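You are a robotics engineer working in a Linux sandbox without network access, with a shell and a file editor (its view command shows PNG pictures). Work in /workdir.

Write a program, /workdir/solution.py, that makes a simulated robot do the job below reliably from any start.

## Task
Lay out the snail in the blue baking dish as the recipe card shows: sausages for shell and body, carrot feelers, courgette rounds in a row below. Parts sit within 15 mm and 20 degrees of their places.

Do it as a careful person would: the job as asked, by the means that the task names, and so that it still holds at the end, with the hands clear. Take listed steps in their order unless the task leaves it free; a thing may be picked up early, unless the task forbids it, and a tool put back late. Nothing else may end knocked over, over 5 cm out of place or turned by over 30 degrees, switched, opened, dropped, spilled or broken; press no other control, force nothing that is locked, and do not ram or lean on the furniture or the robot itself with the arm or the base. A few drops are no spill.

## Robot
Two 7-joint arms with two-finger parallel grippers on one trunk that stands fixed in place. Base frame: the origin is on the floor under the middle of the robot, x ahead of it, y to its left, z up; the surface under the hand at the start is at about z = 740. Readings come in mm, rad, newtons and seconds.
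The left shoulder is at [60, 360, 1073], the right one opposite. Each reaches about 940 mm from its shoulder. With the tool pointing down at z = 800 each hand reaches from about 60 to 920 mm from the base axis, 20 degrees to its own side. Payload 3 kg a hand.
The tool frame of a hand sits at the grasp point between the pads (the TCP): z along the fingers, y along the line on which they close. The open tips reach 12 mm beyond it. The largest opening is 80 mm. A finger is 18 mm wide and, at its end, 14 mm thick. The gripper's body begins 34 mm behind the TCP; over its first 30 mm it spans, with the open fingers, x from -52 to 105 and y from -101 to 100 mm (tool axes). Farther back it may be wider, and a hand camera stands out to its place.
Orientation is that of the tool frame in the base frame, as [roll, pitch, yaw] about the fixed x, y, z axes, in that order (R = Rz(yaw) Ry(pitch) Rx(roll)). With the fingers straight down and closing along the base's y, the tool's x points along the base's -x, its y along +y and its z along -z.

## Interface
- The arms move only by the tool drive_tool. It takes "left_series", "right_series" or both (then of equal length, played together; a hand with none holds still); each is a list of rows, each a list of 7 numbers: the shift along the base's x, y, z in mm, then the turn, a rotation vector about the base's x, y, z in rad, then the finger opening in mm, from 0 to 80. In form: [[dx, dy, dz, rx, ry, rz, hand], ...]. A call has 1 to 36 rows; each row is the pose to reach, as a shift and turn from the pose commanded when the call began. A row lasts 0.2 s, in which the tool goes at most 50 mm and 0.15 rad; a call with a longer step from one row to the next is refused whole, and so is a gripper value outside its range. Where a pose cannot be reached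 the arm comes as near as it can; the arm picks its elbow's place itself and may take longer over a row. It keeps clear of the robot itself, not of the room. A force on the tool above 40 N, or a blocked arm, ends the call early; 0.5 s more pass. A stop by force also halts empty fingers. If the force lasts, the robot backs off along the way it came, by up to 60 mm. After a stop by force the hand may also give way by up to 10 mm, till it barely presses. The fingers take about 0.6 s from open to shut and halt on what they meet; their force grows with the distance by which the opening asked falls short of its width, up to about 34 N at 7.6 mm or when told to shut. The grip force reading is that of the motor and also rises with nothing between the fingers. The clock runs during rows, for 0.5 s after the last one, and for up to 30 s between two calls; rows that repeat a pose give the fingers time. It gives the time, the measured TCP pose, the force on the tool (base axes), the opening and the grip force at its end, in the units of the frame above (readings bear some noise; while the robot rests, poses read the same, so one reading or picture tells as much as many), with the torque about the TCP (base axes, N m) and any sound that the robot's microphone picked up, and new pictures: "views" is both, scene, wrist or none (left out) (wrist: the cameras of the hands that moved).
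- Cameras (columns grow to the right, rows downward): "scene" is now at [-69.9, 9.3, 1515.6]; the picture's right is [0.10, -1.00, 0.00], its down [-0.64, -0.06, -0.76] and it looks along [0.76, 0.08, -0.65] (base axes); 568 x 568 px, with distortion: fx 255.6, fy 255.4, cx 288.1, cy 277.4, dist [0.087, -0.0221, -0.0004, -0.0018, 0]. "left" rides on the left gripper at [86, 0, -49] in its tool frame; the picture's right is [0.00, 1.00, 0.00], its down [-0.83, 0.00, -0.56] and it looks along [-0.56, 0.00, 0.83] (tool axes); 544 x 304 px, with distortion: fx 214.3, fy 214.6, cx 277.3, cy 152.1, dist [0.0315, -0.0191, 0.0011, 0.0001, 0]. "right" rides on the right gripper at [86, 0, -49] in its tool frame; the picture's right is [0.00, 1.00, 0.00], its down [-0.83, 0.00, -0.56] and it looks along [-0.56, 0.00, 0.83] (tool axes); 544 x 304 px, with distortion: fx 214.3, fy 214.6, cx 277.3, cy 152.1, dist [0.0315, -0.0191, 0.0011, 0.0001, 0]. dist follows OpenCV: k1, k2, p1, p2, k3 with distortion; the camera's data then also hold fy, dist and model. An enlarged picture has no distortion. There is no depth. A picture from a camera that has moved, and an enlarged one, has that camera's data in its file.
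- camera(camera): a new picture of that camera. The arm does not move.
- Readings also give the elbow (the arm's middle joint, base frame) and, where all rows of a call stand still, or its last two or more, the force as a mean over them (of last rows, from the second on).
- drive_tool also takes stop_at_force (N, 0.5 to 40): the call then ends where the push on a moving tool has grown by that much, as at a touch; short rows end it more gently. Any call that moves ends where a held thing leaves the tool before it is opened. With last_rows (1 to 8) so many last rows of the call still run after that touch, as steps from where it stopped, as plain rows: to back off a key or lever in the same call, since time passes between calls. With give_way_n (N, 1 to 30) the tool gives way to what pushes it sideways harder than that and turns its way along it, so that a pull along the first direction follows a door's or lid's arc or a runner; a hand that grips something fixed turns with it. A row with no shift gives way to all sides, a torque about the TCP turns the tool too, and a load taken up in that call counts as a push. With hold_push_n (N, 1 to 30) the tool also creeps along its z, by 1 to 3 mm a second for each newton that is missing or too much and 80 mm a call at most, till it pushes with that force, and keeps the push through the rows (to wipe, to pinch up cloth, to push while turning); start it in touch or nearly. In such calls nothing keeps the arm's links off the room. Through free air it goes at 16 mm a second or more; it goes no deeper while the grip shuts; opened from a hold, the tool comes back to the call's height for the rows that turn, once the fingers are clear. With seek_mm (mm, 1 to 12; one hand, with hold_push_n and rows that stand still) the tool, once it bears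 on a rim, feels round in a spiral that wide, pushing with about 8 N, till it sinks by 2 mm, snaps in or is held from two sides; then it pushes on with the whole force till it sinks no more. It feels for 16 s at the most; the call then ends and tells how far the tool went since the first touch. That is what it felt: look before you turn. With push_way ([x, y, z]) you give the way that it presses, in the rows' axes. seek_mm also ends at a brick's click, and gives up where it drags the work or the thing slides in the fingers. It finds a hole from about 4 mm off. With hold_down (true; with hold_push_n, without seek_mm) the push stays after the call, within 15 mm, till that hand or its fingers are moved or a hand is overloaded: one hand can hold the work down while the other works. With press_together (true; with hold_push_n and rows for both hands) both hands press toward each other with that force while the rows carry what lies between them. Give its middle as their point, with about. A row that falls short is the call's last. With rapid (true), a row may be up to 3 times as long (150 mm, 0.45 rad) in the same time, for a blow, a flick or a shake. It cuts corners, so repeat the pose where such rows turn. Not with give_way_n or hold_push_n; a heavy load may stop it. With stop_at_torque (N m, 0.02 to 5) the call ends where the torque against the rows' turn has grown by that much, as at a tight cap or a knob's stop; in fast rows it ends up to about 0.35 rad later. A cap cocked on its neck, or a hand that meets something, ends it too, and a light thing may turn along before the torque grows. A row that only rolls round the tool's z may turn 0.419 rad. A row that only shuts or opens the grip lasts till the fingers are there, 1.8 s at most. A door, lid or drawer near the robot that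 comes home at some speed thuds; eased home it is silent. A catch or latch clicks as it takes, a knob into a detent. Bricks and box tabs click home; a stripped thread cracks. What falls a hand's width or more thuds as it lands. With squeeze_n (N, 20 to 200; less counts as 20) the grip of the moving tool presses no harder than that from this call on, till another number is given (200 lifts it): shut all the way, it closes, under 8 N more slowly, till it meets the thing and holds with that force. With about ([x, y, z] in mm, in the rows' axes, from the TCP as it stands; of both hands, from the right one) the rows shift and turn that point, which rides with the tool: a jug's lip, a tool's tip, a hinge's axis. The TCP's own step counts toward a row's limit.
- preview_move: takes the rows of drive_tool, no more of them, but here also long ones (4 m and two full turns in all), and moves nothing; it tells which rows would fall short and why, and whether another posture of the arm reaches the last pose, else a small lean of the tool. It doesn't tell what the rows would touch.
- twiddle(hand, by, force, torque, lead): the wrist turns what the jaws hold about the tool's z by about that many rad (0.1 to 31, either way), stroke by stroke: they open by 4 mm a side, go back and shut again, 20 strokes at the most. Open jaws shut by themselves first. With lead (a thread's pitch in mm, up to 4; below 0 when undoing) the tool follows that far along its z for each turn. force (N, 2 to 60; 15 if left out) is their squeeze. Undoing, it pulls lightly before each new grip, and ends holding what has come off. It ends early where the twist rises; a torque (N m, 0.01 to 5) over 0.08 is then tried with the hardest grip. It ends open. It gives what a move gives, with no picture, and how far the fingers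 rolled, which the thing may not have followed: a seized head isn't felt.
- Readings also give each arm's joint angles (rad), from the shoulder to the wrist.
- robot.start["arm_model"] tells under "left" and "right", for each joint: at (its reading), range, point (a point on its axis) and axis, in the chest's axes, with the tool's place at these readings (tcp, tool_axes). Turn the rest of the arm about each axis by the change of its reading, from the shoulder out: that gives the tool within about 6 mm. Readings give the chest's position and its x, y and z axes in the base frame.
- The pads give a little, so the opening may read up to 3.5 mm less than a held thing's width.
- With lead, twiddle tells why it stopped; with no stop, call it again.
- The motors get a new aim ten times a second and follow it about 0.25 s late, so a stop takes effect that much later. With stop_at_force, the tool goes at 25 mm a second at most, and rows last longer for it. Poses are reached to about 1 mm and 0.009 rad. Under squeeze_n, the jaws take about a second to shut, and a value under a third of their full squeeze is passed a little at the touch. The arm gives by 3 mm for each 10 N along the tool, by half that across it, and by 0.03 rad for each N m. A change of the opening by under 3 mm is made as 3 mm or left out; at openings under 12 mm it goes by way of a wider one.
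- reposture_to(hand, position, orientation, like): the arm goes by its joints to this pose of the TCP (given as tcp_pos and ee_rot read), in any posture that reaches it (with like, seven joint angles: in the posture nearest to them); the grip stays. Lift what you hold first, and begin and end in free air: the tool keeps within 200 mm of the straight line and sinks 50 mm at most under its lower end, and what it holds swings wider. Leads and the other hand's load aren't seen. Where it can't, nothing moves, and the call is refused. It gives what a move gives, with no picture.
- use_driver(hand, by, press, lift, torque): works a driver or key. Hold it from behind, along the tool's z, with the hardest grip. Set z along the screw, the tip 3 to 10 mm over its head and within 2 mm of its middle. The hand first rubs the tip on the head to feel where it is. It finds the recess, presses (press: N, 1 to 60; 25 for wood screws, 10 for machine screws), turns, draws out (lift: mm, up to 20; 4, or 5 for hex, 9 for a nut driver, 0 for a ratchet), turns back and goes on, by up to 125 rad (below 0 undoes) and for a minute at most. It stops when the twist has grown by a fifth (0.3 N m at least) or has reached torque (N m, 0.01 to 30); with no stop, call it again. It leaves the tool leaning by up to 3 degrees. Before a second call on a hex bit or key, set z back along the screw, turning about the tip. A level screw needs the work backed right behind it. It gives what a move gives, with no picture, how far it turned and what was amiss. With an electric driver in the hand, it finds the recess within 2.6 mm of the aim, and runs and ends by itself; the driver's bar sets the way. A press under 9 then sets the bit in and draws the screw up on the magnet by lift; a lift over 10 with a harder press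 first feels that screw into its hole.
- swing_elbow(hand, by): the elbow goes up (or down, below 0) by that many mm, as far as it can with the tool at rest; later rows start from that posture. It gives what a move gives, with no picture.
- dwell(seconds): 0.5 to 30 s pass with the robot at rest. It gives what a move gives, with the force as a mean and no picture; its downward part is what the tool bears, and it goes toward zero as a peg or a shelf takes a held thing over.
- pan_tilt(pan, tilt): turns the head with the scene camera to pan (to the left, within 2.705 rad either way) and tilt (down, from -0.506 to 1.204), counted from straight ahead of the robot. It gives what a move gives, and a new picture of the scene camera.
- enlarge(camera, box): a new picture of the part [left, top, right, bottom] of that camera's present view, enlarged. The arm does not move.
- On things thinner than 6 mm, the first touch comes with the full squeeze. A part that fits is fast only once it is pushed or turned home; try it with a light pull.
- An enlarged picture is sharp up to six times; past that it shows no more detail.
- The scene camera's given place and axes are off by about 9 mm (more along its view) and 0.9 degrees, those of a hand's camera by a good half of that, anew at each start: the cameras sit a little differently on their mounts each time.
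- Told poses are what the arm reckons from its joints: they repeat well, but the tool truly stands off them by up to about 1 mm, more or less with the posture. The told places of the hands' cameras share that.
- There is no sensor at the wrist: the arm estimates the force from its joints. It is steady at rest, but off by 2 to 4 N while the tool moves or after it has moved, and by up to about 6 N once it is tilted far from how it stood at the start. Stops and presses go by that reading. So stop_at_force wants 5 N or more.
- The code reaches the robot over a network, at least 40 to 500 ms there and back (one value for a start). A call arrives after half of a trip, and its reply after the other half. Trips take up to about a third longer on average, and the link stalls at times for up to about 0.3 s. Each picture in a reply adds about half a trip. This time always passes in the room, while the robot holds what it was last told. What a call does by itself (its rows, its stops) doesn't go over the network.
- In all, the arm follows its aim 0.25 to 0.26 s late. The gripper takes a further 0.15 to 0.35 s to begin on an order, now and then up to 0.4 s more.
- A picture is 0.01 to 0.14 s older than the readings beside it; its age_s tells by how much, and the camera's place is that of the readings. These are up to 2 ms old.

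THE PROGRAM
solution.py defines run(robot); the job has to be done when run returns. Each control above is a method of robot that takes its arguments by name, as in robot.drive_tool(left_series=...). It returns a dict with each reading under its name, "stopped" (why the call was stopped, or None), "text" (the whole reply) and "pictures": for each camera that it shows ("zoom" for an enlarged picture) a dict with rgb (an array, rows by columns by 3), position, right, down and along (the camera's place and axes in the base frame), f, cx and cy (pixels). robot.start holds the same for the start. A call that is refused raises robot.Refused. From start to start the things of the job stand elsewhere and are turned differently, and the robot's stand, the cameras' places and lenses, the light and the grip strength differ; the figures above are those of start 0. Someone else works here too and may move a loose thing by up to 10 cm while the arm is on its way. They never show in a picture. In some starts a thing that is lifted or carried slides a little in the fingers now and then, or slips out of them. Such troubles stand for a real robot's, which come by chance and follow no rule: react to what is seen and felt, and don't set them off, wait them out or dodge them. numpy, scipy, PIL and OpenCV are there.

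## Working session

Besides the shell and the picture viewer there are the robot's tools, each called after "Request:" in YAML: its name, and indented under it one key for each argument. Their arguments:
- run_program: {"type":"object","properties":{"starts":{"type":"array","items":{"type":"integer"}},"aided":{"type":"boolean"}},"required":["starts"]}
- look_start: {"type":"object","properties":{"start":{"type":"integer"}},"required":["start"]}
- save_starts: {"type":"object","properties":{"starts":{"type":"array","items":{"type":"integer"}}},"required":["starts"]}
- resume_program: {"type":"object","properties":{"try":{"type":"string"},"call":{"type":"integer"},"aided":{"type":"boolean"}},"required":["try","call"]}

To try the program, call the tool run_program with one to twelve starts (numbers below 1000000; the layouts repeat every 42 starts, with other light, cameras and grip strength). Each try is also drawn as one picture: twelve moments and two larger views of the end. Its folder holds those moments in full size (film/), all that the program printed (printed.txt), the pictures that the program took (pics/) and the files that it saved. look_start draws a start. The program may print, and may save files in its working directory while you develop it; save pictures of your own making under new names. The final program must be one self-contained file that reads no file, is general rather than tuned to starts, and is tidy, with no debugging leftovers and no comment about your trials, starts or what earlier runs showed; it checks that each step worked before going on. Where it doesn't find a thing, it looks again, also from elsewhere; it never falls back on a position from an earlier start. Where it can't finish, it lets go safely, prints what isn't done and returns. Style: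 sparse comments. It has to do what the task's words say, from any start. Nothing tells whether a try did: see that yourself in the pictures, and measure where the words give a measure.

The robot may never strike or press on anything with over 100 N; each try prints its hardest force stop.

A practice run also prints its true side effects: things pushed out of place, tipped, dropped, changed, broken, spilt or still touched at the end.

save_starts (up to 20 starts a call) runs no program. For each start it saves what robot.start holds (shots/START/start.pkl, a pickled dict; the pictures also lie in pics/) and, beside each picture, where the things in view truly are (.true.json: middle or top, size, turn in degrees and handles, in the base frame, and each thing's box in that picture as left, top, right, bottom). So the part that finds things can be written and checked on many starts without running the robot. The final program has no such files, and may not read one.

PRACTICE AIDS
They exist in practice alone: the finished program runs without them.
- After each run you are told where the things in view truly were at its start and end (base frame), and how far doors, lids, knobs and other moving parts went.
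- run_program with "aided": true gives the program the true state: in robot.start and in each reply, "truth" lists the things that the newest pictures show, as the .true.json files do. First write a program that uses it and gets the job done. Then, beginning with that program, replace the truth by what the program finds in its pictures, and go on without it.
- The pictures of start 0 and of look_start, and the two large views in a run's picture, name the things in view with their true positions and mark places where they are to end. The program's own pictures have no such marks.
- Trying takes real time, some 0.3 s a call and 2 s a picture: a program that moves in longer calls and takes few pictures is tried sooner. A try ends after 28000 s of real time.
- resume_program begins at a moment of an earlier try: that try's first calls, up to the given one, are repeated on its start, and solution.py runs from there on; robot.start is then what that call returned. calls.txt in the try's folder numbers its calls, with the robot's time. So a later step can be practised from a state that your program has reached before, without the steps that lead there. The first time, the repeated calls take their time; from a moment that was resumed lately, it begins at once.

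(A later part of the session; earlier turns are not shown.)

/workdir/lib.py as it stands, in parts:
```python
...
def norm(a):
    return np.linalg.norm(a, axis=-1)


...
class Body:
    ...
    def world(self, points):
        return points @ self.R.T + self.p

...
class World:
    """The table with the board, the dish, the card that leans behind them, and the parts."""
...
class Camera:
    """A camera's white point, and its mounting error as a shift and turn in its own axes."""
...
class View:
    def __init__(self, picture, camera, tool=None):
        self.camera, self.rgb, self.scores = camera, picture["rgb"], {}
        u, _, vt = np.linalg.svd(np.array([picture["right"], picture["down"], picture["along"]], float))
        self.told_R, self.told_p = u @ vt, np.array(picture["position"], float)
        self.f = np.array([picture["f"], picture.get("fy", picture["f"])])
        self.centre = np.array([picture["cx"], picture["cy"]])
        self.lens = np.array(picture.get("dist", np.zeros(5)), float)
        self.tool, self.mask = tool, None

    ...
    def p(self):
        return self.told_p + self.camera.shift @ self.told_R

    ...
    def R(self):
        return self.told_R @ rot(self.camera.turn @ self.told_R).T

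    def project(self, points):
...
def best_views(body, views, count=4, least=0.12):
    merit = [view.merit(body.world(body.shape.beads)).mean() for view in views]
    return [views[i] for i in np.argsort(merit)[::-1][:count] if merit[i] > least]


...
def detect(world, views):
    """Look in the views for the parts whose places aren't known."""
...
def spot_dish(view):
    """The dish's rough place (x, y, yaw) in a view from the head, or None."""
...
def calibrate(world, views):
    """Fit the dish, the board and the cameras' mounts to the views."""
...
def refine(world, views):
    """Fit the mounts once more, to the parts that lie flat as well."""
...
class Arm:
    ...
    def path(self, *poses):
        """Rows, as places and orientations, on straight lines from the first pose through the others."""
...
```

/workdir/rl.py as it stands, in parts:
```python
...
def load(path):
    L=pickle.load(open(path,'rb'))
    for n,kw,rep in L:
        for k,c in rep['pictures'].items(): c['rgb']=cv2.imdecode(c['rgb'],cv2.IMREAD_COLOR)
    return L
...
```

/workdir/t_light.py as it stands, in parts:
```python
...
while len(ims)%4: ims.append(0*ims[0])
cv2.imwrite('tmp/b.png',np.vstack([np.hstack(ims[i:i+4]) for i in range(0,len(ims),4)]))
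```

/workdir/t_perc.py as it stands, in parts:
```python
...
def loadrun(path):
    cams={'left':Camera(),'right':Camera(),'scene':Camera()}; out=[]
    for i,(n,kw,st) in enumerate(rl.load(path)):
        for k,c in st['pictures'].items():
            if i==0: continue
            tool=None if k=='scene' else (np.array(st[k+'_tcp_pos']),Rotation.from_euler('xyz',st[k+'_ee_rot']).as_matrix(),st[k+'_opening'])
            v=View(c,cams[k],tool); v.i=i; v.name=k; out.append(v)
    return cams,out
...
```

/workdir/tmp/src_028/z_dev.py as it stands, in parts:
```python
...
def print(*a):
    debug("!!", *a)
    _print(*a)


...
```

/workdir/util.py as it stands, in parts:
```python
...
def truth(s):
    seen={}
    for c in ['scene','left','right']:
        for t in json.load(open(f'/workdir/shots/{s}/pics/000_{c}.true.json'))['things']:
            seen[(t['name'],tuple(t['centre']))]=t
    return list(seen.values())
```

Request:
run_program:
  starts: [20,21,22,23,24,25,26,27,28,29,30,31]

```text
start 20: the program ran to its end; ended at 623 s after 188 calls; force stops 0; side effects: none; picture: runs/028_start20/film.png
truly, at the start (base frame, mm): tight curled sausage middle [484.0, 140.0, 749.0], turned -84.0 degrees; horseshoe sausage middle [794.0, 229.0, 761.0], turned 5.0 degrees; short curved sausage middle [469.0, 211.0, 753.0], turned 146.0 degrees; short curved sausage middle [887.0, 317.0, 749.0], turned -120.0 degrees; long curved sausage middle [736.0, 339.0, 761.0], turned 29.0 degrees; long curved sausage middle [516.0, 348.0, 761.0], turned 174.0 degrees; straight sausage middle [518.0, -402.0, 761.0], turned -156.0 degrees; straight sausage middle [868.0, -437.0, 749.0], turned -74.0 degrees; carrot stick middle [676.0, -270.0,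 758.0], turned 51.0 degrees; carrot stick middle [770.0, -376.0, 758.0], turned 114.0 degrees; courgette round middle [735.0, -275.0, 759.0], turned -90.0 degrees; courgette round middle [757.0, -466.0, 756.0], turned 13.0 degrees; courgette round middle [650.0, -420.0, 759.0], turned 105.0 degrees; courgette round middle [670.0, -347.0, 759.0], turned 60.0 degrees; courgette round middle [466.0, -151.0, 747.0], turned -179.0 degrees; courgette round middle [493.0, -285.0, 756.0], turned -56.0 degrees
truly, at the end (base frame, mm): tight curled sausage middle [705.0, -6.0, 767.0], turned 179.0 degrees; horseshoe sausage middle [688.0, 34.0, 767.0], turned 0.0 degrees; short curved sausage middle [744.0, -30.0, 767.0], turned -135.0 degrees; short curved sausage middle [666.0, -28.0, 767.0], turned -47.0 degrees; long curved sausage middle [736.0, 60.0, 767.0], turned -45.0 degrees; long curved sausage middle [641.0, 60.0, 767.0], turned 45.0 degrees; straight sausage middle [620.0, -44.0, 767.0], turned -90.0 degrees; straight sausage middle [658.0, -116.0, 767.0], turned 157.0 degrees; carrot stick middle [741.0, -117.0, 764.0], turned 18.0 degrees; carrot stick middle [731.0, -168.0, 764.0], turned -40.0 degrees; courgette round middle [577.0, -30.0, 765.0], turned -86.0 degrees; courgette round middle [580.0, 120.0, 765.0], turned -49.0 degrees; courgette round middle [578.0, 69.0, 765.0], turned 106.0 degrees; courgette round middle [577.0, 19.0, 765.0], turned 81.0 degrees; courgette round middle [576.0, -180.0, 765.0], turned 21.0 degrees; courgette round middle [574.0, -78.0, 765.0], turned -82.0 degrees
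The snail is laid out.

start 21: the program ran to its end; ended at 531 s after 181 calls; force stops 0; side effects: none; picture: runs/028_start21/film.png
truly, at the start (base frame, mm): tight curled sausage middle [521.0, 192.0, 749.0], turned -65.0 degrees; horseshoe sausage middle [733.0, 268.0, 761.0], turned 15.0 degrees; short curved sausage middle [539.0, 301.0, 758.0], turned -28.0 degrees; short curved sausage middle [779.0, 449.0, 761.0], turned 60.0 degrees; long curved sausage middle [861.0, 456.0, 759.0], turned 110.0 degrees; long curved sausage middle [616.0, 414.0, 761.0], turned 128.0 degrees; straight sausage middle [639.0, -383.0, 761.0], turned -61.0 degrees; straight sausage middle [747.0, -400.0, 761.0], turned -161.0 degrees; carrot stick middle [859.0, -239.0, 758.0], turned 132.0 degrees; carrot stick middle [824.0, -382.0, 758.0], turned 116.0 degrees; courgette round middle [799.0, -216.0, 759.0], turned -138.0 degrees; courgette round middle [854.0, -298.0, 759.0], turned -103.0 degrees; courgette round middle [720.0, -225.0, 759.0], turned 10.0 degrees; courgette round middle [753.0, -300.0, 759.0], turned 154.0 degrees; courgette round middle [541.0, -41.0, 755.0], turned 149.0 degrees; courgette round middle [677.0, -288.0, 759.0], turned -66.0 degrees
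truly, at the end (base frame, mm): tight curled sausage middle [755.0, 46.0, 767.0], turned -180.0 degrees; horseshoe sausage middle [737.0, 86.0, 767.0], turned -1.0 degrees; short curved sausage middle [793.0, 22.0, 767.0], turned -135.0 degrees; short curved sausage middle [719.0, 21.0, 767.0], turned 136.0 degrees; long curved sausage middle [687.0, 112.0, 767.0], turned 47.0 degrees; long curved sausage middle [785.0, 112.0, 767.0], turned -44.0 degrees; straight sausage middle [669.0, 8.0, 767.0], turned -90.0 degrees; straight sausage middle [708.0, -64.0, 767.0], turned 158.0 degrees; carrot stick middle [784.0, -116.0, 764.0], turned 140.0 degrees; carrot stick middle [793.0, -64.0, 764.0], turned -161.0 degrees; courgette round middle [627.0, 21.0, 765.0], turned -17.0 degrees; courgette round middle [625.0, 169.0, 765.0], turned 10.0 degrees; courgette round middle [627.0, -29.0, 765.0], turned 123.0 degrees; courgette round middle [627.0, 120.0, 765.0], turned -110.0 degrees; courgette round middle [624.0, -80.0, 765.0], turned 86.0 degrees; courgette round middle [627.0, 71.0, 765.0], turned 143.0 degrees
The snail is laid out.

start 22: the program ran to its end; ended at 577 s after 191 calls; force stops 0; side effects: none; picture: runs/028_start22/film.png
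truly, at the start (base frame, mm): tight curled sausage middle [670.0, 379.0, 761.0], turned -27.0 degrees; horseshoe sausage middle [766.0, 364.0, 761.0], turned 172.0 degrees; short curved sausage middle [551.0, 466.0, 761.0], turned -179.0 degrees; short curved sausage middle [775.0, 448.0, 761.0], turned -125.0 degrees; long curved sausage middle [875.0, 412.0, 761.0], turned -84.0 degrees; long curved sausage middle [665.0, 544.0, 761.0], turned 35.0 degrees; straight sausage middle [517.0, -205.0, 749.0], turned -59.0 degrees; straight sausage middle [773.0, -291.0, 761.0], turned 57.0 degrees; carrot stick middle [779.0, -121.0, 758.0], turned 154.0 degrees; carrot stick middle [886.0, -117.0, 758.0], turned -172.0 degrees; courgette round middle [900.0, -242.0, 755.0], turned -113.0 degrees; courgette round middle [857.0, -305.0, 759.0], turned -81.0 degrees; courgette round middle [720.0, -125.0, 759.0], turned 10.0 degrees; courgette round middle [720.0, -197.0, 759.0], turned 60.0 degrees; courgette round middle [534.0, -10.0, 753.0], turned 15.0 degrees; courgette round middle [659.0, -284.0, 759.0], turned 170.0 degrees
truly, at the end (base frame, mm): tight curled sausage middle [755.0, 144.0, 767.0], turned -180.0 degrees; horseshoe sausage middle [737.0, 184.0, 767.0], turned 2.0 degrees; short curved sausage middle [717.0, 120.0, 767.0], turned 136.0 degrees; short curved sausage middle [793.0, 120.0, 767.0], turned -134.0 degrees; long curved sausage middle [688.0, 210.0, 767.0], turned 45.0 degrees; long curved sausage middle [788.0, 210.0, 767.0], turned -45.0 degrees; straight sausage middle [667.0, 109.0, 767.0], turned 90.0 degrees; straight sausage middle [708.0, 35.0, 767.0], turned -22.0 degrees; carrot stick middle [791.0, 34.0, 764.0], turned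 18.0 degrees; carrot stick middle [780.0, -17.0, 764.0], turned 140.0 degrees; courgette round middle [624.0, 270.0, 765.0], turned 174.0 degrees; courgette round middle [630.0, 220.0, 765.0], turned -21.0 degrees; courgette round middle [627.0, 69.0, 765.0], turned 77.0 degrees; courgette round middle [623.0, 122.0, 765.0], turned -104.0 degrees; courgette round middle [627.0, 20.0, 765.0], turned -53.0 degrees; courgette round middle [627.0, 172.0, 765.0], turned -23.0 degrees
The snail is laid out.

start 23: the program ran to its end; ended at 587 s after 196 calls; force stops 0; side effects: none; picture: runs/028_start23/film.png
truly, at the start (base frame, mm): tight curled sausage middle [456.0, 331.0, 749.0], turned 94.0 degrees; horseshoe sausage middle [740.0, 275.0, 761.0], turned 0.0 degrees; short curved sausage middle [604.0, 387.0, 761.0], turned -88.0 degrees; short curved sausage middle [846.0, 414.0, 758.0], turned 40.0 degrees; long curved sausage middle [696.0, 378.0, 761.0], turned -19.0 degrees; long curved sausage middle [515.0, 467.0, 754.0], turned -163.0 degrees; straight sausage middle [514.0, -335.0, 761.0], turned -106.0 degrees; straight sausage middle [723.0, -373.0, 761.0], turned -143.0 degrees; carrot stick middle [856.0, -374.0, 754.0], turned 2.0 degrees; carrot stick middle [784.0, -245.0, 758.0], turned -90.0 degrees; courgette round middle [735.0, -225.0, 759.0], turned -90.0 degrees; courgette round middle [735.0, -297.0, 759.0], turned -40.0 degrees; courgette round middle [670.0, -225.0, 759.0], turned 10.0 degrees; courgette round middle [857.0, -288.0, 753.0], turned 150.0 degrees; courgette round middle [606.0, -299.0, 759.0], turned 110.0 degrees; courgette round middle [463.0, -162.0, 747.0], turned -107.0 degrees
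truly, at the end (base frame, mm): tight curled sausage middle [704.0, 43.0, 767.0], turned -1.0 degrees; horseshoe sausage middle [688.0, 84.0, 767.0], turned 0.0 degrees; short curved sausage middle [744.0, 21.0, 767.0], turned -134.0 degrees; short curved sausage middle [667.0, 20.0, 767.0], turned 136.0 degrees; long curved sausage middle [737.0, 109.0, 767.0], turned -45.0 degrees; long curved sausage middle [637.0, 110.0, 767.0], turned 44.0 degrees; straight sausage middle [619.0, 8.0, 767.0], turned -90.0 degrees; straight sausage middle [658.0, -65.0, 767.0], turned 158.0 degrees; carrot stick middle [732.0, -117.0, 764.0], turned -40.0 degrees; carrot stick middle [741.0, -66.0, 764.0], turned -162.0 degrees; courgette round middle [577.0, 21.0, 765.0], turned 16.0 degrees; courgette round middle [576.0, 120.0, 765.0], turned -92.0 degrees; courgette round middle [577.0, -30.0, 765.0], turned 162.0 degrees; courgette round middle [573.0, 171.0, 765.0], turned 103.0 degrees; courgette round middle [577.0, 70.0, 765.0], turned 143.0 degrees; courgette round middle [577.0, -79.0, 765.0], turned -79.0 degrees
The snail is laid out.

start 24: the program ran to its end; ended at 571 s after 193 calls; force stops 0; side effects: none; picture: runs/028_start24/film.png
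truly, at the start (base frame, mm): tight curled sausage middle [578.0, 312.0, 761.0], turned -70.0 degrees; horseshoe sausage middle [799.0, 385.0, 761.0], turned -141.0 degrees; short curved sausage middle [670.0, 406.0, 761.0], turned -31.0 degrees; short curved sausage middle [726.0, 493.0, 761.0], turned -97.0 degrees; long curved sausage middle [903.0, 390.0, 753.0], turned -95.0 degrees; long curved sausage middle [532.0, 439.0, 758.0], turned -162.0 degrees; straight sausage middle [599.0, -307.0, 761.0], turned 11.0 degrees; straight sausage middle [790.0, -322.0, 761.0], turned 0.0 degrees; carrot stick middle [841.0, -201.0, 758.0], turned 138.0 degrees; carrot stick middle [701.0, -355.0, 758.0], turned 94.0 degrees; courgette round middle [783.0, -375.0, 753.0], turned -165.0 degrees; courgette round middle [851.0, -370.0, 754.0], turned -3.0 degrees; courgette round middle [793.0, -267.0, 759.0], turned -110.0 degrees; courgette round middle [718.0, -275.0, 759.0], turned -22.0 degrees; courgette round middle [532.0, -91.0, 753.0], turned 66.0 degrees; courgette round middle [602.0, -162.0, 759.0], turned -97.0 degrees
truly, at the end (base frame, mm): tight curled sausage middle [752.0, 93.0, 767.0], turned -180.0 degrees; horseshoe sausage middle [739.0, 135.0, 767.0], turned -1.0 degrees; short curved sausage middle [793.0, 71.0, 767.0], turned -134.0 degrees; short curved sausage middle [715.0, 69.0, 767.0], turned 134.0 degrees; long curved sausage middle [688.0, 161.0, 767.0], turned 45.0 degrees; long curved sausage middle [789.0, 160.0, 767.0], turned -45.0 degrees; straight sausage middle [670.0, 58.0, 767.0], turned 90.0 degrees; straight sausage middle [709.0, -15.0, 767.0], turned -22.0 degrees; carrot stick middle [793.0, -15.0, 764.0], turned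 -162.0 degrees; carrot stick middle [784.0, -67.0, 764.0], turned 140.0 degrees; courgette round middle [628.0, 170.0, 765.0], turned 48.0 degrees; courgette round middle [625.0, 221.0, 765.0], turned -71.0 degrees; courgette round middle [628.0, 121.0, 765.0], turned -23.0 degrees; courgette round middle [627.0, 71.0, 765.0], turned -26.0 degrees; courgette round middle [626.0, -30.0, 765.0], turned 13.0 degrees; courgette round middle [626.0, -81.0, 765.0], turned 98.0 degrees
The snail is laid out.

start 25: the program ran to its end; ended at 603 s after 188 calls; force stops 0; side effects: none; picture: runs/028_start25/film.png
truly, at the start (base frame, mm): tight curled sausage middle [469.0, 100.0, 749.0], turned -96.0 degrees; horseshoe sausage middle [705.0, 244.0, 761.0], turned -67.0 degrees; short curved sausage middle [540.0, 276.0, 761.0], turned -27.0 degrees; short curved sausage middle [713.0, 384.0, 761.0], turned -168.0 degrees; long curved sausage middle [838.0, 350.0, 761.0], turned 86.0 degrees; long curved sausage middle [536.0, 375.0, 761.0], turned -77.0 degrees; straight sausage middle [545.0, -368.0, 761.0], turned -53.0 degrees; straight sausage middle [740.0, -422.0, 761.0], turned 0.0 degrees; carrot stick middle [814.0, -481.0, 746.0], turned 165.0 degrees; carrot stick middle [684.0, -377.0, 758.0], turned -30.0 degrees; courgette round middle [680.0, -277.0, 759.0], turned 99.0 degrees; courgette round middle [734.0, -468.0, 755.0], turned -101.0 degrees; courgette round middle [847.0, -324.0, 756.0], turned -13.0 degrees; courgette round middle [848.0, -411.0, 756.0], turned 4.0 degrees; courgette round middle [494.0, -21.0, 756.0], turned 88.0 degrees; courgette round middle [446.0, -182.0, 747.0], turned 52.0 degrees
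truly, at the end (base frame, mm): tight curled sausage middle [705.0, -7.0, 767.0], turned -179.0 degrees; horseshoe sausage middle [688.0, 34.0, 767.0], turned 2.0 degrees; short curved sausage middle [742.0, -30.0, 767.0], turned -136.0 degrees; short curved sausage middle [665.0, -29.0, 767.0], turned 135.0 degrees; long curved sausage middle [738.0, 62.0, 767.0], turned -45.0 degrees; long curved sausage middle [639.0, 61.0, 767.0], turned 44.0 degrees; straight sausage middle [620.0, -43.0, 767.0], turned -90.0 degrees; straight sausage middle [658.0, -116.0, 767.0], turned -22.0 degrees; carrot stick middle [734.0, -166.0, 764.0], turned 139.0 degrees; carrot stick middle [743.0, -115.0, 764.0], turned 18.0 degrees; courgette round middle [578.0, -28.0, 765.0], turned -100.0 degrees; courgette round middle [577.0, 21.0, 765.0], turned -135.0 degrees; courgette round middle [577.0, 70.0, 765.0], turned 9.0 degrees; courgette round middle [575.0, 120.0, 765.0], turned -19.0 degrees; courgette round middle [575.0, -130.0, 765.0], turned 122.0 degrees; courgette round middle [577.0, -80.0, 765.0], turned 84.0 degrees
The snail is laid out.

start 26: the program ran to its end; ended at 557 s after 191 calls; force stops 0; side effects: none; picture: runs/028_start26/film.png
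truly, at the start (base frame, mm): tight curled sausage middle [511.0, 358.0, 749.0], turned 126.0 degrees; horseshoe sausage middle [790.0, 325.0, 761.0], turned 0.0 degrees; short curved sausage middle [508.0, 162.0, 749.0], turned 149.0 degrees; short curved sausage middle [760.0, 437.0, 761.0], turned 151.0 degrees; long curved sausage middle [899.0, 427.0, 755.0], turned -91.0 degrees; long curved sausage middle [585.0, 469.0, 761.0], turned -27.0 degrees; straight sausage middle [570.0, -300.0, 761.0], turned 26.0 degrees; straight sausage middle [823.0, -343.0, 761.0], turned 131.0 degrees; carrot stick middle [897.0, -225.0, 756.0], turned 141.0 degrees; carrot stick middle [850.0, -252.0, 758.0], turned -90.0 degrees; courgette round middle [780.0, -163.0, 759.0], turned -60.0 degrees; courgette round middle [785.0, -247.0, 759.0], turned -40.0 degrees; courgette round middle [713.0, -158.0, 759.0], turned -110.0 degrees; courgette round middle [746.0, -372.0, 754.0], turned 37.0 degrees; courgette round middle [491.0, -180.0, 747.0], turned 156.0 degrees; courgette round middle [680.0, -358.0, 759.0], turned -47.0 degrees
truly, at the end (base frame, mm): tight curled sausage middle [754.0, 95.0, 767.0], turned -1.0 degrees; horseshoe sausage middle [738.0, 134.0, 767.0], turned 0.0 degrees; short curved sausage middle [793.0, 72.0, 767.0], turned 44.0 degrees; short curved sausage middle [715.0, 70.0, 767.0], turned 136.0 degrees; long curved sausage middle [688.0, 160.0, 767.0], turned 45.0 degrees; long curved sausage middle [788.0, 160.0, 767.0], turned -45.0 degrees; straight sausage middle [670.0, 57.0, 767.0], turned 90.0 degrees; straight sausage middle [709.0, -16.0, 767.0], turned -22.0 degrees; carrot stick middle [785.0, -75.0, 764.0], turned 140.0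 degrees; carrot stick middle [792.0, -17.0, 764.0], turned -162.0 degrees; courgette round middle [628.0, 20.0, 765.0], turned 89.0 degrees; courgette round middle [623.0, 121.0, 765.0], turned 65.0 degrees; courgette round middle [626.0, -80.0, 765.0], turned 11.0 degrees; courgette round middle [625.0, 220.0, 765.0], turned 167.0 degrees; courgette round middle [627.0, 69.0, 765.0], turned -8.0 degrees; courgette round middle [625.0, 169.0, 765.0], turned -65.0 degrees
The snail is laid out.

start 27: the program ran to its end; ended at 558 s after 185 calls; force stops 0; side effects: none; picture: runs/028_start27/film.png
truly, at the start (base frame, mm): tight curled sausage middle [578.0, 264.0, 761.0], turned -162.0 degrees; horseshoe sausage middle [790.0, 275.0, 761.0], turned 0.0 degrees; short curved sausage middle [586.0, 348.0, 761.0], turned -14.0 degrees; short curved sausage middle [828.0, 442.0, 761.0], turned -80.0 degrees; long curved sausage middle [710.0, 440.0, 761.0], turned 26.0 degrees; long curved sausage middle [675.0, 320.0, 761.0], turned 69.0 degrees; straight sausage middle [565.0, -357.0, 761.0], turned 10.0 degrees; straight sausage middle [754.0, -375.0, 761.0], turned -180.0 degrees; carrot stick middle [908.0, -291.0, 746.0], turned 96.0 degrees; carrot stick middle [878.0, -373.0, 758.0], turned -133.0 degrees; courgette round middle [785.0, -225.0, 759.0], turned -90.0 degrees; courgette round middle [820.0, -302.0, 759.0], turned -130.0 degrees; courgette round middle [720.0, -225.0, 759.0], turned 10.0 degrees; courgette round middle [725.0, -318.0, 759.0], turned 125.0 degrees; courgette round middle [543.0, -119.0, 756.0], turned 41.0 degrees; courgette round middle [655.0, -297.0, 759.0], turned 160.0 degrees
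truly, at the end (base frame, mm): tight curled sausage middle [756.0, 45.0, 767.0], turned -179.0 degrees; horseshoe sausage middle [738.0, 84.0, 767.0], turned 1.0 degrees; short curved sausage middle [794.0, 21.0, 767.0], turned -134.0 degrees; short curved sausage middle [719.0, 20.0, 767.0], turned 135.0 degrees; long curved sausage middle [688.0, 108.0, 767.0], turned 46.0 degrees; long curved sausage middle [788.0, 110.0, 767.0], turned -45.0 degrees; straight sausage middle [670.0, 4.0, 767.0], turned 90.0 degrees; straight sausage middle [709.0, -69.0, 767.0], turned 158.0 degrees; carrot stick middle [782.0, -117.0, 764.0], turned 140.0 degrees; carrot stick middle [792.0, -67.0, 764.0], turned -162.0 degrees; courgette round middle [627.0, 19.0, 765.0], turned 12.0 degrees; courgette round middle [627.0, 169.0, 765.0], turned -62.0 degrees; courgette round middle [628.0, -80.0, 765.0], turned 124.0 degrees; courgette round middle [628.0, 120.0, 765.0], turned -158.0 degrees; courgette round middle [626.0, -130.0, 765.0], turned 91.0 degrees; courgette round middle [623.0, 73.0, 765.0], turned 81.0 degrees
The snail is laid out.

start 28: the program ran to its end; ended at 602 s after 206 calls; force stops 0; side effects: none; picture: runs/028_start28/film.png
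truly, at the start (base frame, mm): tight curled sausage middle [453.0, 106.0, 749.0], turned -147.0 degrees; horseshoe sausage middle [707.0, 208.0, 761.0], turned -13.0 degrees; short curved sausage middle [484.0, 194.0, 749.0], turned -97.0 degrees; short curved sausage middle [773.0, 351.0, 761.0], turned 28.0 degrees; long curved sausage middle [854.0, 259.0, 758.0], turned 175.0 degrees; long curved sausage middle [508.0, 418.0, 749.0], turned 176.0 degrees; straight sausage middle [517.0, -414.0, 761.0], turned 157.0 degrees; straight sausage middle [758.0, -470.0, 759.0], turned -67.0 degrees; carrot stick middle [846.0, -278.0, 756.0], turned 43.0 degrees; carrot stick middle [682.0, -459.0, 758.0], turned -175.0 degrees; courgette round middle [838.0, -453.0, 759.0], turned 142.0 degrees; courgette round middle [764.0, -379.0, 759.0], turned -2.0 degrees; courgette round middle [709.0, -279.0, 759.0], turned -120.0 degrees; courgette round middle [670.0, -347.0, 759.0], turned 60.0 degrees; courgette round middle [464.0, -242.0, 747.0], turned 127.0 degrees; courgette round middle [532.0, -277.0, 759.0], turned -72.0 degrees
truly, at the end (base frame, mm): tight curled sausage middle [698.0, -6.0, 767.0], turned 180.0 degrees; horseshoe sausage middle [687.0, 35.0, 767.0], turned -2.0 degrees; short curved sausage middle [666.0, -32.0, 767.0], turned 136.0 degrees; short curved sausage middle [738.0, -26.0, 767.0], turned -135.0 degrees; long curved sausage middle [736.0, 60.0, 767.0], turned -44.0 degrees; long curved sausage middle [634.0, 58.0, 767.0], turned 46.0 degrees; straight sausage middle [619.0, -40.0, 767.0], turned -90.0 degrees; straight sausage middle [659.0, -115.0, 767.0], turned -22.0 degrees; carrot stick middle [730.0, -167.0, 764.0],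 turned -40.0 degrees; carrot stick middle [742.0, -116.0, 764.0], turned -162.0 degrees; courgette round middle [575.0, 120.0, 765.0], turned -146.0 degrees; courgette round middle [572.0, 73.0, 765.0], turned 140.0 degrees; courgette round middle [577.0, -30.0, 765.0], turned 43.0 degrees; courgette round middle [577.0, 20.0, 765.0], turned 102.0 degrees; courgette round middle [576.0, -80.0, 765.0], turned 136.0 degrees; courgette round middle [577.0, -129.0, 765.0], turned 35.0 degrees
The snail is laid out.

start 29: the program ran to its end; ended at 607 s after 200 calls; force stops 0; side effects: none; picture: runs/028_start29/film.png
truly, at the start (base frame, mm): tight curled sausage middle [486.0, 209.0, 752.0], turned 88.0 degrees; horseshoe sausage middle [787.0, 319.0, 761.0], turned 146.0 degrees; short curved sausage middle [578.0, 351.0, 761.0], turned 114.0 degrees; short curved sausage middle [667.0, 424.0, 761.0], turned 99.0 degrees; long curved sausage middle [750.0, 402.0, 761.0], turned 0.0 degrees; long curved sausage middle [465.0, 332.0, 754.0], turned 144.0 degrees; straight sausage middle [572.0, -315.0, 761.0], turned 176.0 degrees; straight sausage middle [707.0, -372.0, 758.0], turned -72.0 degrees; carrot stick middle [767.0, -371.0, 754.0], turned 149.0 degrees; carrot stick middle [839.0, -306.0, 758.0], turned 127.0 degrees; courgette round middle [704.0, -163.0, 759.0], turned 110.0 degrees; courgette round middle [741.0, -267.0, 759.0], turned -143.0 degrees; courgette round middle [826.0, -239.0, 759.0], turned -169.0 degrees; courgette round middle [670.0, -247.0, 759.0], turned 60.0 degrees; courgette round middle [563.0, -188.0, 759.0], turned -8.0 degrees; courgette round middle [605.0, -247.0, 759.0], turned 160.0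 degrees
truly, at the end (base frame, mm): tight curled sausage middle [706.0, 93.0, 767.0], turned 180.0 degrees; horseshoe sausage middle [689.0, 134.0, 767.0], turned -1.0 degrees; short curved sausage middle [745.0, 69.0, 767.0], turned -137.0 degrees; short curved sausage middle [667.0, 71.0, 767.0], turned 136.0 degrees; long curved sausage middle [738.0, 158.0, 767.0], turned -45.0 degrees; long curved sausage middle [639.0, 159.0, 767.0], turned 45.0 degrees; straight sausage middle [621.0, 57.0, 767.0], turned 90.0 degrees; straight sausage middle [659.0, -16.0, 767.0], turned -22.0 degrees; carrot stick middle [733.0, -69.0, 764.0], turned 140.0 degrees; carrot stick middle [743.0, -16.0, 764.0], turned 18.0 degrees; courgette round middle [576.0, 22.0, 765.0], turned -6.0 degrees; courgette round middle [580.0, 172.0, 765.0], turned 125.0 degrees; courgette round middle [576.0, 219.0, 765.0], turned -78.0 degrees; courgette round middle [574.0, 122.0, 765.0], turned 159.0 degrees; courgette round middle [576.0, -81.0, 765.0], turned -168.0 degrees; courgette round middle [578.0, 69.0, 765.0], turned -128.0 degrees
Trouble: the round didn't come down.
Trouble: something seems to have moved.
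The snail is laid out.

start 30: the program ran to its end; ended at 642 s after 207 calls; force stops 0; side effects: none; picture: runs/028_start30/film.png
truly, at the start (base frame, mm): tight curled sausage middle [529.0, 391.0, 754.0], turned 52.0 degrees; horseshoe sausage middle [712.0, 459.0, 757.0], turned 24.0 degrees; short curved sausage middle [493.0, 132.0, 749.0], turned 135.0 degrees; short curved sausage middle [686.0, 323.0, 761.0], turned -35.0 degrees; long curved sausage middle [880.0, 431.0, 761.0], turned -82.0 degrees; long curved sausage middle [620.0, 251.0, 761.0], turned -179.0 degrees; straight sausage middle [598.0, -379.0, 761.0], turned 145.0 degrees; straight sausage middle [834.0, -402.0, 761.0], turned -96.0 degrees; carrot stick middle [901.0, -249.0, 746.0], turned 83.0 degrees; carrot stick middle [877.0, -378.0, 758.0], turned 65.0 degrees; courgette round middle [862.0, -313.0, 759.0], turned -131.0 degrees; courgette round middle [845.0, -210.0, 759.0], turned 13.0 degrees; courgette round middle [720.0, -225.0, 759.0], turned 10.0 degrees; courgette round middle [739.0, -363.0, 759.0], turned 169.0 degrees; courgette round middle [492.0, -144.0, 747.0], turned 136.0 degrees; courgette round middle [514.0, -217.0, 747.0], turned 117.0 degrees
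truly, at the end (base frame, mm): tight curled sausage middle [754.0, 46.0, 767.0], turned 172.0 degrees; horseshoe sausage middle [737.0, 85.0, 767.0], turned 1.0 degrees; short curved sausage middle [717.0, 23.0, 767.0], turned -45.0 degrees; short curved sausage middle [792.0, 20.0, 767.0], turned -136.0 degrees; long curved sausage middle [689.0, 112.0, 767.0], turned 45.0 degrees; long curved sausage middle [788.0, 109.0, 767.0], turned -45.0 degrees; straight sausage middle [668.0, 10.0, 767.0], turned 91.0 degrees; straight sausage middle [708.0, -64.0, 767.0], turned 158.0 degrees; carrot stick middle [782.0, -116.0, 764.0], turned -40.0 degrees; carrot stick middle [791.0, -65.0, 764.0], turned 18.0 degrees; courgette round middle [627.0, 121.0, 765.0], turned 100.0 degrees; courgette round middle [625.0, 70.0, 765.0], turned 77.0 degrees; courgette round middle [628.0, -30.0, 765.0], turned 36.0 degrees; courgette round middle [626.0, 170.0, 765.0], turned -107.0 degrees; courgette round middle [627.0, -79.0, 765.0], turned 58.0 degrees; courgette round middle [625.0, 23.0, 765.0], turned 89.0 degrees
The snail is laid out.

start 31: the program ran to its end; ended at 646 s after 206 calls; force stops 0; side effects: none; picture: runs/028_start31/film.png
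truly, at the start (base frame, mm): tight curled sausage middle [606.0, 364.0, 761.0], turned 48.0 degrees; horseshoe sausage middle [797.0, 328.0, 761.0], turned 162.0 degrees; short curved sausage middle [460.0, 334.0, 749.0], turned 147.0 degrees; short curved sausage middle [696.0, 503.0, 758.0], turned -106.0 degrees; long curved sausage middle [663.0, 296.0, 761.0], turned 179.0 degrees; long curved sausage middle [601.0, 512.0, 754.0], turned 178.0 degrees; straight sausage middle [524.0, -265.0, 761.0], turned -97.0 degrees; straight sausage middle [740.0, -322.0, 761.0], turned 0.0 degrees; carrot stick middle [728.0, -169.0, 758.0], turned 164.0 degrees; carrot stick middle [675.0, -373.0, 746.0], turned -7.0 degrees; courgette round middle [849.0, -350.0, 755.0], turned -88.0 degrees; courgette round middle [741.0, -221.0, 759.0], turned 178.0 degrees; courgette round middle [817.0, -240.0, 759.0], turned 83.0 degrees; courgette round middle [670.0, -247.0, 759.0], turned 60.0 degrees; courgette round middle [486.0, -42.0, 754.0], turned 143.0 degrees; courgette round middle [605.0, -247.0, 759.0], turned 160.0 degrees
truly, at the end (base frame, mm): tight curled sausage middle [701.0, 90.0, 767.0], turned 179.0 degrees; horseshoe sausage middle [688.0, 133.0, 767.0], turned 1.0 degrees; short curved sausage middle [745.0, 71.0, 767.0], turned 45.0 degrees; short curved sausage middle [662.0, 70.0, 767.0], turned 133.0 degrees; long curved sausage middle [640.0, 158.0, 767.0], turned 45.0 degrees; long curved sausage middle [738.0, 156.0, 767.0], turned -45.0 degrees; straight sausage middle [620.0, 55.0, 767.0], turned -90.0 degrees; straight sausage middle [659.0, -19.0, 767.0], turned -22.0 degrees; carrot stick middle [740.0, -17.0, 764.0], turned 18.0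 degrees; carrot stick middle [734.0, -70.0, 764.0], turned -40.0 degrees; courgette round middle [576.0, 218.0, 765.0], turned 65.0 degrees; courgette round middle [577.0, 69.0, 765.0], turned -3.0 degrees; courgette round middle [575.0, 121.0, 765.0], turned 41.0 degrees; courgette round middle [577.0, 19.0, 765.0], turned 66.0 degrees; courgette round middle [577.0, -79.0, 765.0], turned 167.0 degrees; courgette round middle [577.0, -31.0, 765.0], turned 167.0 degrees
The snail is laid out.
```

```bash
cd /workdir && export OMP_NUM_THREADS=1 && cat > t_end.py <<'E'
import sys,glob,json,cv2,numpy as np
from lib import *
# top-down view of the dish from the last high wrist picture of each run
tiles=[]
for d in sys.argv[1:]:
    files=sorted(glob.glob(f'runs/{d}/pics/*_left.png')+glob.glob(f'runs/{d}/pics/*_right.png'))[-6:]
    best=None
    for f in files:
        c=json.load(open(f[:-4]+'.json')); c['rgb']=cv2.imread(f)[...,::-1].copy()
        v=View(c,Camera())
        pos=np.array(c['position']); 
        if best is None or pos[2]>best[0]: best=pos[2],v,f
    _,v,f=best
    hit=v.p+v.R[2]*((767-v.p[2])/v.R[2][2])
    sc=sorted(glob.glob(f'runs/{d}/pics/*_scene.png'))[0]
    c=json.load(open(sc[:-4]+'.json')); c['rgb']=cv2.imread(sc)[...,::-1].copy()
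    x,y,_=spot_dish(View(c,Camera()))
    xs,ys=np.meshgrid(x+160-np.arange(320),y+210-np.arange(420),indexing='ij')
    px=v.project(np.stack([xs,ys,0*xs+767.],-1)).astype(np.float32)
    im=cv2.remap(v.rgb[...,::-1].copy(),px[...,0],px[...,1],cv2.INTER_CUBIC)
    cv2.putText(im,d,(4,14),0,0.5,(0,255,255),1); tiles.append(im)
while len(tiles)%3: tiles.append(0*tiles[0])
cv2.imwrite('tmp/b.png',np.vstack([np.hstack(tiles[i:i+3]) for i in range(0,len(tiles),3)]))
E
python t_end.py 028_start20 028_start23 028_start26 028_start30 028_start31 028_start21; for s in 20 21 22 23 24 25 26 27 28 29 30 31; do echo "== $s"; grep -E "drag|!!|untangle|doubt|inspection|Trace|known False" runs/028_start$s/debug.txt | grep -v "laid out"| cut -c1-150; done; grep -B6 -A10 "come down" runs/028_start29/debug.txt | cut -c1-170
```

```text
== 20
[52]    track round [574.8 -79.7 765. ] known False 0.0 0.00
== 21
== 22
[24]    dish in doubt
== 23
== 24
== 25
== 26
== 27
== 28
[21]    dish in doubt
[67]    track round [575.3 -30.3 765. ] known False 0.0 0.00
== 29
[24]    dish in doubt
[51] !! Trouble: the round didn't come down.
[102] !! Trouble: something seems to have moved.
== 30
[174]   drag carrot [ 900.9 -249.   746.5] 82 now 1000.0 cost 2.1 by [ 10. -40.   0.] 8
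== 31
[19]   right takes round [ 563.6 -187.6  759. ] tilt 0 cost 0.8 direct True lean 14
[24]    dish in doubt
[30]   right takes round [ 480.6 -160.9  747. ] tilt 0 cost 0.6 direct True lean 7
[38]   right takes round [ 704.5 -162.6  759. ] tilt 0 cost 0.7 direct True lean 0
[46]   right takes round [ 605.2 -247.   759. ] tilt 0 cost 0.6 direct True lean 7
[51]    set-down stop [-0.1  0.2 33.2] 
[51] !! Trouble: the round didn't come down.
[56] ('round', 0, -95.3, 0) try 2
[56]   right takes round [ 571.2 -211.3  759. ] tilt 0 cost 0.6 direct True lean 7
[63]   right takes round [ 670.1 -246.6  759. ] tilt 0 cost 0.6 direct True lean 0
[70]   right takes round [ 741.8 -266.4  759. ] tilt 0 cost 0.6 direct True lean 7
[75]    set-down stop [-0.4 -0.3  2.4] 
[77]    track round [577.3 169.2 765. ] known True 4.6 0.00
[77]    track tight [486.3 208.9 752. ] known True 3.8 0.11
[77]   right takes round [ 826.4 -238.5  759. ] tilt 0 cost 0.8 direct True lean 14
[92]   left takes horseshoe [787.9 319.5 761. ] tilt 0 cost 0.2 direct True lean 0
[100]   left takes tight [486.  211.8 752. ] tilt 45 cost 4.2 direct False lean 8
```

View /workdir/tmp/b.png

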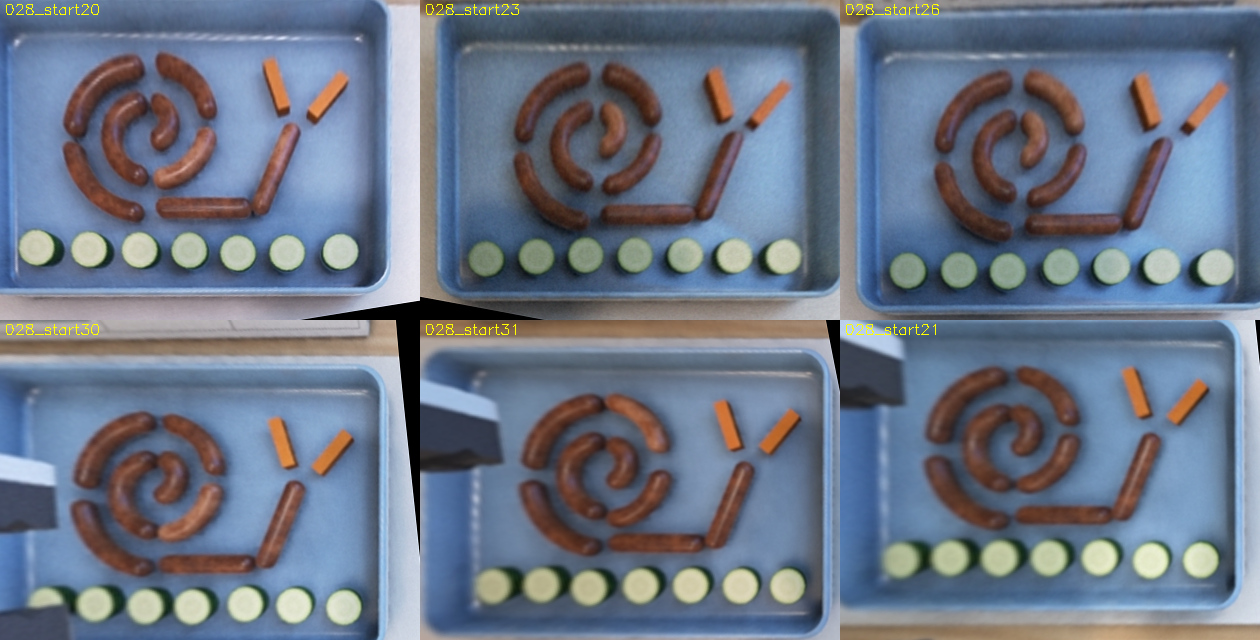

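Request:
save_starts:
  starts: [20,21,22,23,24,25,26,27,28,29,30,31]

```text
shots/20: start.pkl, pics/000_scene.true.json, pics/000_right.true.json, pics/000_left.true.json
shots/21: start.pkl, pics/000_scene.true.json, pics/000_right.true.json, pics/000_left.true.json
shots/22: start.pkl, pics/000_scene.true.json, pics/000_right.true.json, pics/000_left.true.json
shots/23: start.pkl, pics/000_scene.true.json, pics/000_right.true.json, pics/000_left.true.json
shots/24: start.pkl, pics/000_scene.true.json, pics/000_right.true.json, pics/000_left.true.json
shots/25: start.pkl, pics/000_scene.true.json, pics/000_right.true.json, pics/000_left.true.json
shots/26: start.pkl, pics/000_scene.true.json, pics/000_right.true.json, pics/000_left.true.json
shots/27: start.pkl, pics/000_scene.true.json, pics/000_right.true.json, pics/000_left.true.json
shots/28: start.pkl, pics/000_scene.true.json, pics/000_right.true.json, pics/000_left.true.json
shots/29: start.pkl, pics/000_scene.true.json, pics/000_right.true.json, pics/000_left.true.json
shots/30: start.pkl, pics/000_scene.true.json, pics/000_right.true.json, pics/000_left.true.json
shots/31: start.pkl, pics/000_scene.true.json, pics/000_right.true.json, pics/000_left.true.json
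```

```bash
cd /workdir && export OMP_NUM_THREADS=1 && cat util.py | head -30; python - <<'E'
import util
print(util.truth(23)[0])
for s in range(32):
    T=[t for t in util.truth(s) if 'sausage' in t['name']]
    o=[f"{t['name'].split()[0]}:{t['tilt']}@{t['centre']}" for t in T if t['tilt']>60 and 'straight' not in t['name']]
    print(s,len(T),o,'straight',[t['tilt'] for t in T if 'straight' in t['name']])
E
```

```text
import json, numpy as np, cv2, pickle
def load(path):
    path=path.replace('.png','')
    c=json.load(open(path+'.json'))
    c['rgb']=cv2.imread(path+'.png')[...,::-1].copy()
    return c
def KD(c):
    K=np.array([[c['f'],0,c['cx']],[0,c.get('fy',c['f']),c['cy']],[0,0,1.]])
    return K,np.array(c.get('dist',[0]*5),float)
def Rm(c): return np.array([c['right'],c['down'],c['along']],float)
def proj(c,P):
    K,D=KD(c); q=(np.asarray(P,float).reshape(-1,3)-c['position'])@Rm(c).T
    return cv2.projectPoints(q,np.zeros(3),np.zeros(3),K,D)[0].reshape(-1,2)
def rays(c,uv):
    K,D=KD(c); n=cv2.undistortPoints(np.asarray(uv,float).reshape(-1,1,2),K,D).reshape(-1,2)
    d=np.c_[n,np.ones(len(n))]@Rm(c); return d/np.linalg.norm(d,axis=1,keepdims=True)
def onz(c,uv,z):
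    d=rays(c,uv); p=np.array(c['position']); return p+d*((z-p[2])/d[:,2:])
def truth(s):
    seen={}
    for c in ['scene','left','right']:
        for t in json.load(open(f'/workdir/shots/{s}/pics/000_{c}.true.json'))['things']:
            seen[(t['name'],tuple(t['centre']))]=t
    return list(seen.values())
{'name': 'tight curled sausage', 'centre': [456.0, 331.0, 749.0], 'size': [52.0, 28.0, 18.0], 'yaw': 94.0, 'tilt': 180, 'foot_top_z': [740.0, 758.0]}
0 8 [] straight [0, 0]
1 8 [] straight [180, 0]
2 8 ['long:180@[449.0, 329.0, 749.0]'] straight [0, 15]
3 8 [] straight [0, 0]
4 8 [] straight [0, 0]
5 8 [] straight [0, 0]
6 8 [] straight [0, 0]
7 8 [] straight [0, 0]
8 8 [] straight [0, 0]
9 8 [] straight [0, 0]
10 8 [] straight [0, 15]
11 8 [] straight [18, 17]
12 8 [] straight [0, 16]
13 8 [] straight [0, 44]
14 8 [] straight [0, 0]
15 8 [] straight [16, 0]
16 8 [] straight [12, 0]
17 8 [] straight [0, 0]
18 8 [] straight [13, 0]
19 8 [] straight [0, 16]
20 8 ['short:180@[887.0, 317.0, 749.0]'] straight [0, 90]
21 8 [] straight [0, 0]
22 8 [] straight [0, 0]
23 8 ['tight:180@[456.0, 331.0, 749.0]'] straight [0, 0]
24 8 [] straight [0, 0]
25 8 [] straight [0, 0]
26 8 ['tight:180@[511.0, 358.0, 749.0]', 'short:180@[508.0, 162.0, 749.0]'] straight [0, 0]
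27 8 [] straight [0, 0]
28 8 [] straight [0, 15]
29 8 [] straight [0, 14]
30 8 ['tight:90@[529.0, 391.0, 754.0]', 'short:180@[493.0, 132.0, 749.0]'] straight [0, 0]
31 8 ['short:180@[460.0, 334.0, 749.0]'] straight [0, 0]
```

```bash
cd /workdir && export OMP_NUM_THREADS=1 && cat > t_pale0.py <<'E'
import sys,glob,pickle,os
from t_perc import *
os.makedirs('tmp/pale',exist_ok=True)
for f in sys.argv[1:]:
    name=f.split('/')[1]
    if os.path.exists(f'tmp/pale/{name}.pkl'): continue
    cams,vs=loadrun(f)
    w=World(*spot_dish([v for v in vs if v.name=='scene'][0]))
    hv=[v for v in vs if v.name!='scene']
    calibrate(w,hv[:14]); detect(w,hv[:14]); refine(w,hv[:14])
    last=hv[-6:]
    for v in hv: v.scores={}; v.mask=None
    pickle.dump((w,hv[:14],last),open(f'tmp/pale/{name}.pkl','wb'))
E
ls -d runs/02[478]_*/log.pkl runs/021_*/log.pkl runs/020_*/log.pkl > tmp/l.txt; wc -l tmp/l.txt; (python t_pale0.py $(awk 'NR%2' tmp/l.txt) & python t_pale0.py $(awk 'NR%2==0' tmp/l.txt); wait); ls tmp/pale | wc -l; du -sh tmp/pale
```

```text
44 tmp/l.txt
44
420M	tmp/pale
```

```bash
cd /workdir && export OMP_NUM_THREADS=1 && cat > t_pale1.py <<'E'
import glob,pickle,util
from lib import *
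np.set_printoptions(suppress=True,linewidth=200,precision=2)
tiles=[]
for name in ['028_start23','028_start26','028_start30','028_start31','028_start20','024_start44']:
    w,hv,last=pickle.load(open(f'tmp/pale/{name}.pkl','rb'))
    T=util.truth(int(name.split('start')[1])%42); row=[]
    for part in w.parts:
        if part.shape.colour!='meat': continue
        t=min(T,key=lambda t:norm(part.p-t['centre']))
        v=best_views(part,hv)[0]
        xs,ys=np.meshgrid(np.linspace(-60,60,160),np.linspace(40,-40,106))
        px=v.project(part.world(np.stack([xs,ys,0*xs+3],-1))).astype(np.float32)
        im=cv2.remap(v.rgb[...,::-1].copy(),px[...,0],px[...,1],cv2.INTER_CUBIC)
        cv2.putText(im,str(t['tilt']),(2,12),0,0.45,(0,0,255) if t['tilt']>60 else (0,120,0),1); row.append(im)
    tiles.append(np.hstack(row))
cv2.imwrite('tmp/b.png',np.vstack(tiles))
E
python t_pale1.py
```

```text
(no output)
```

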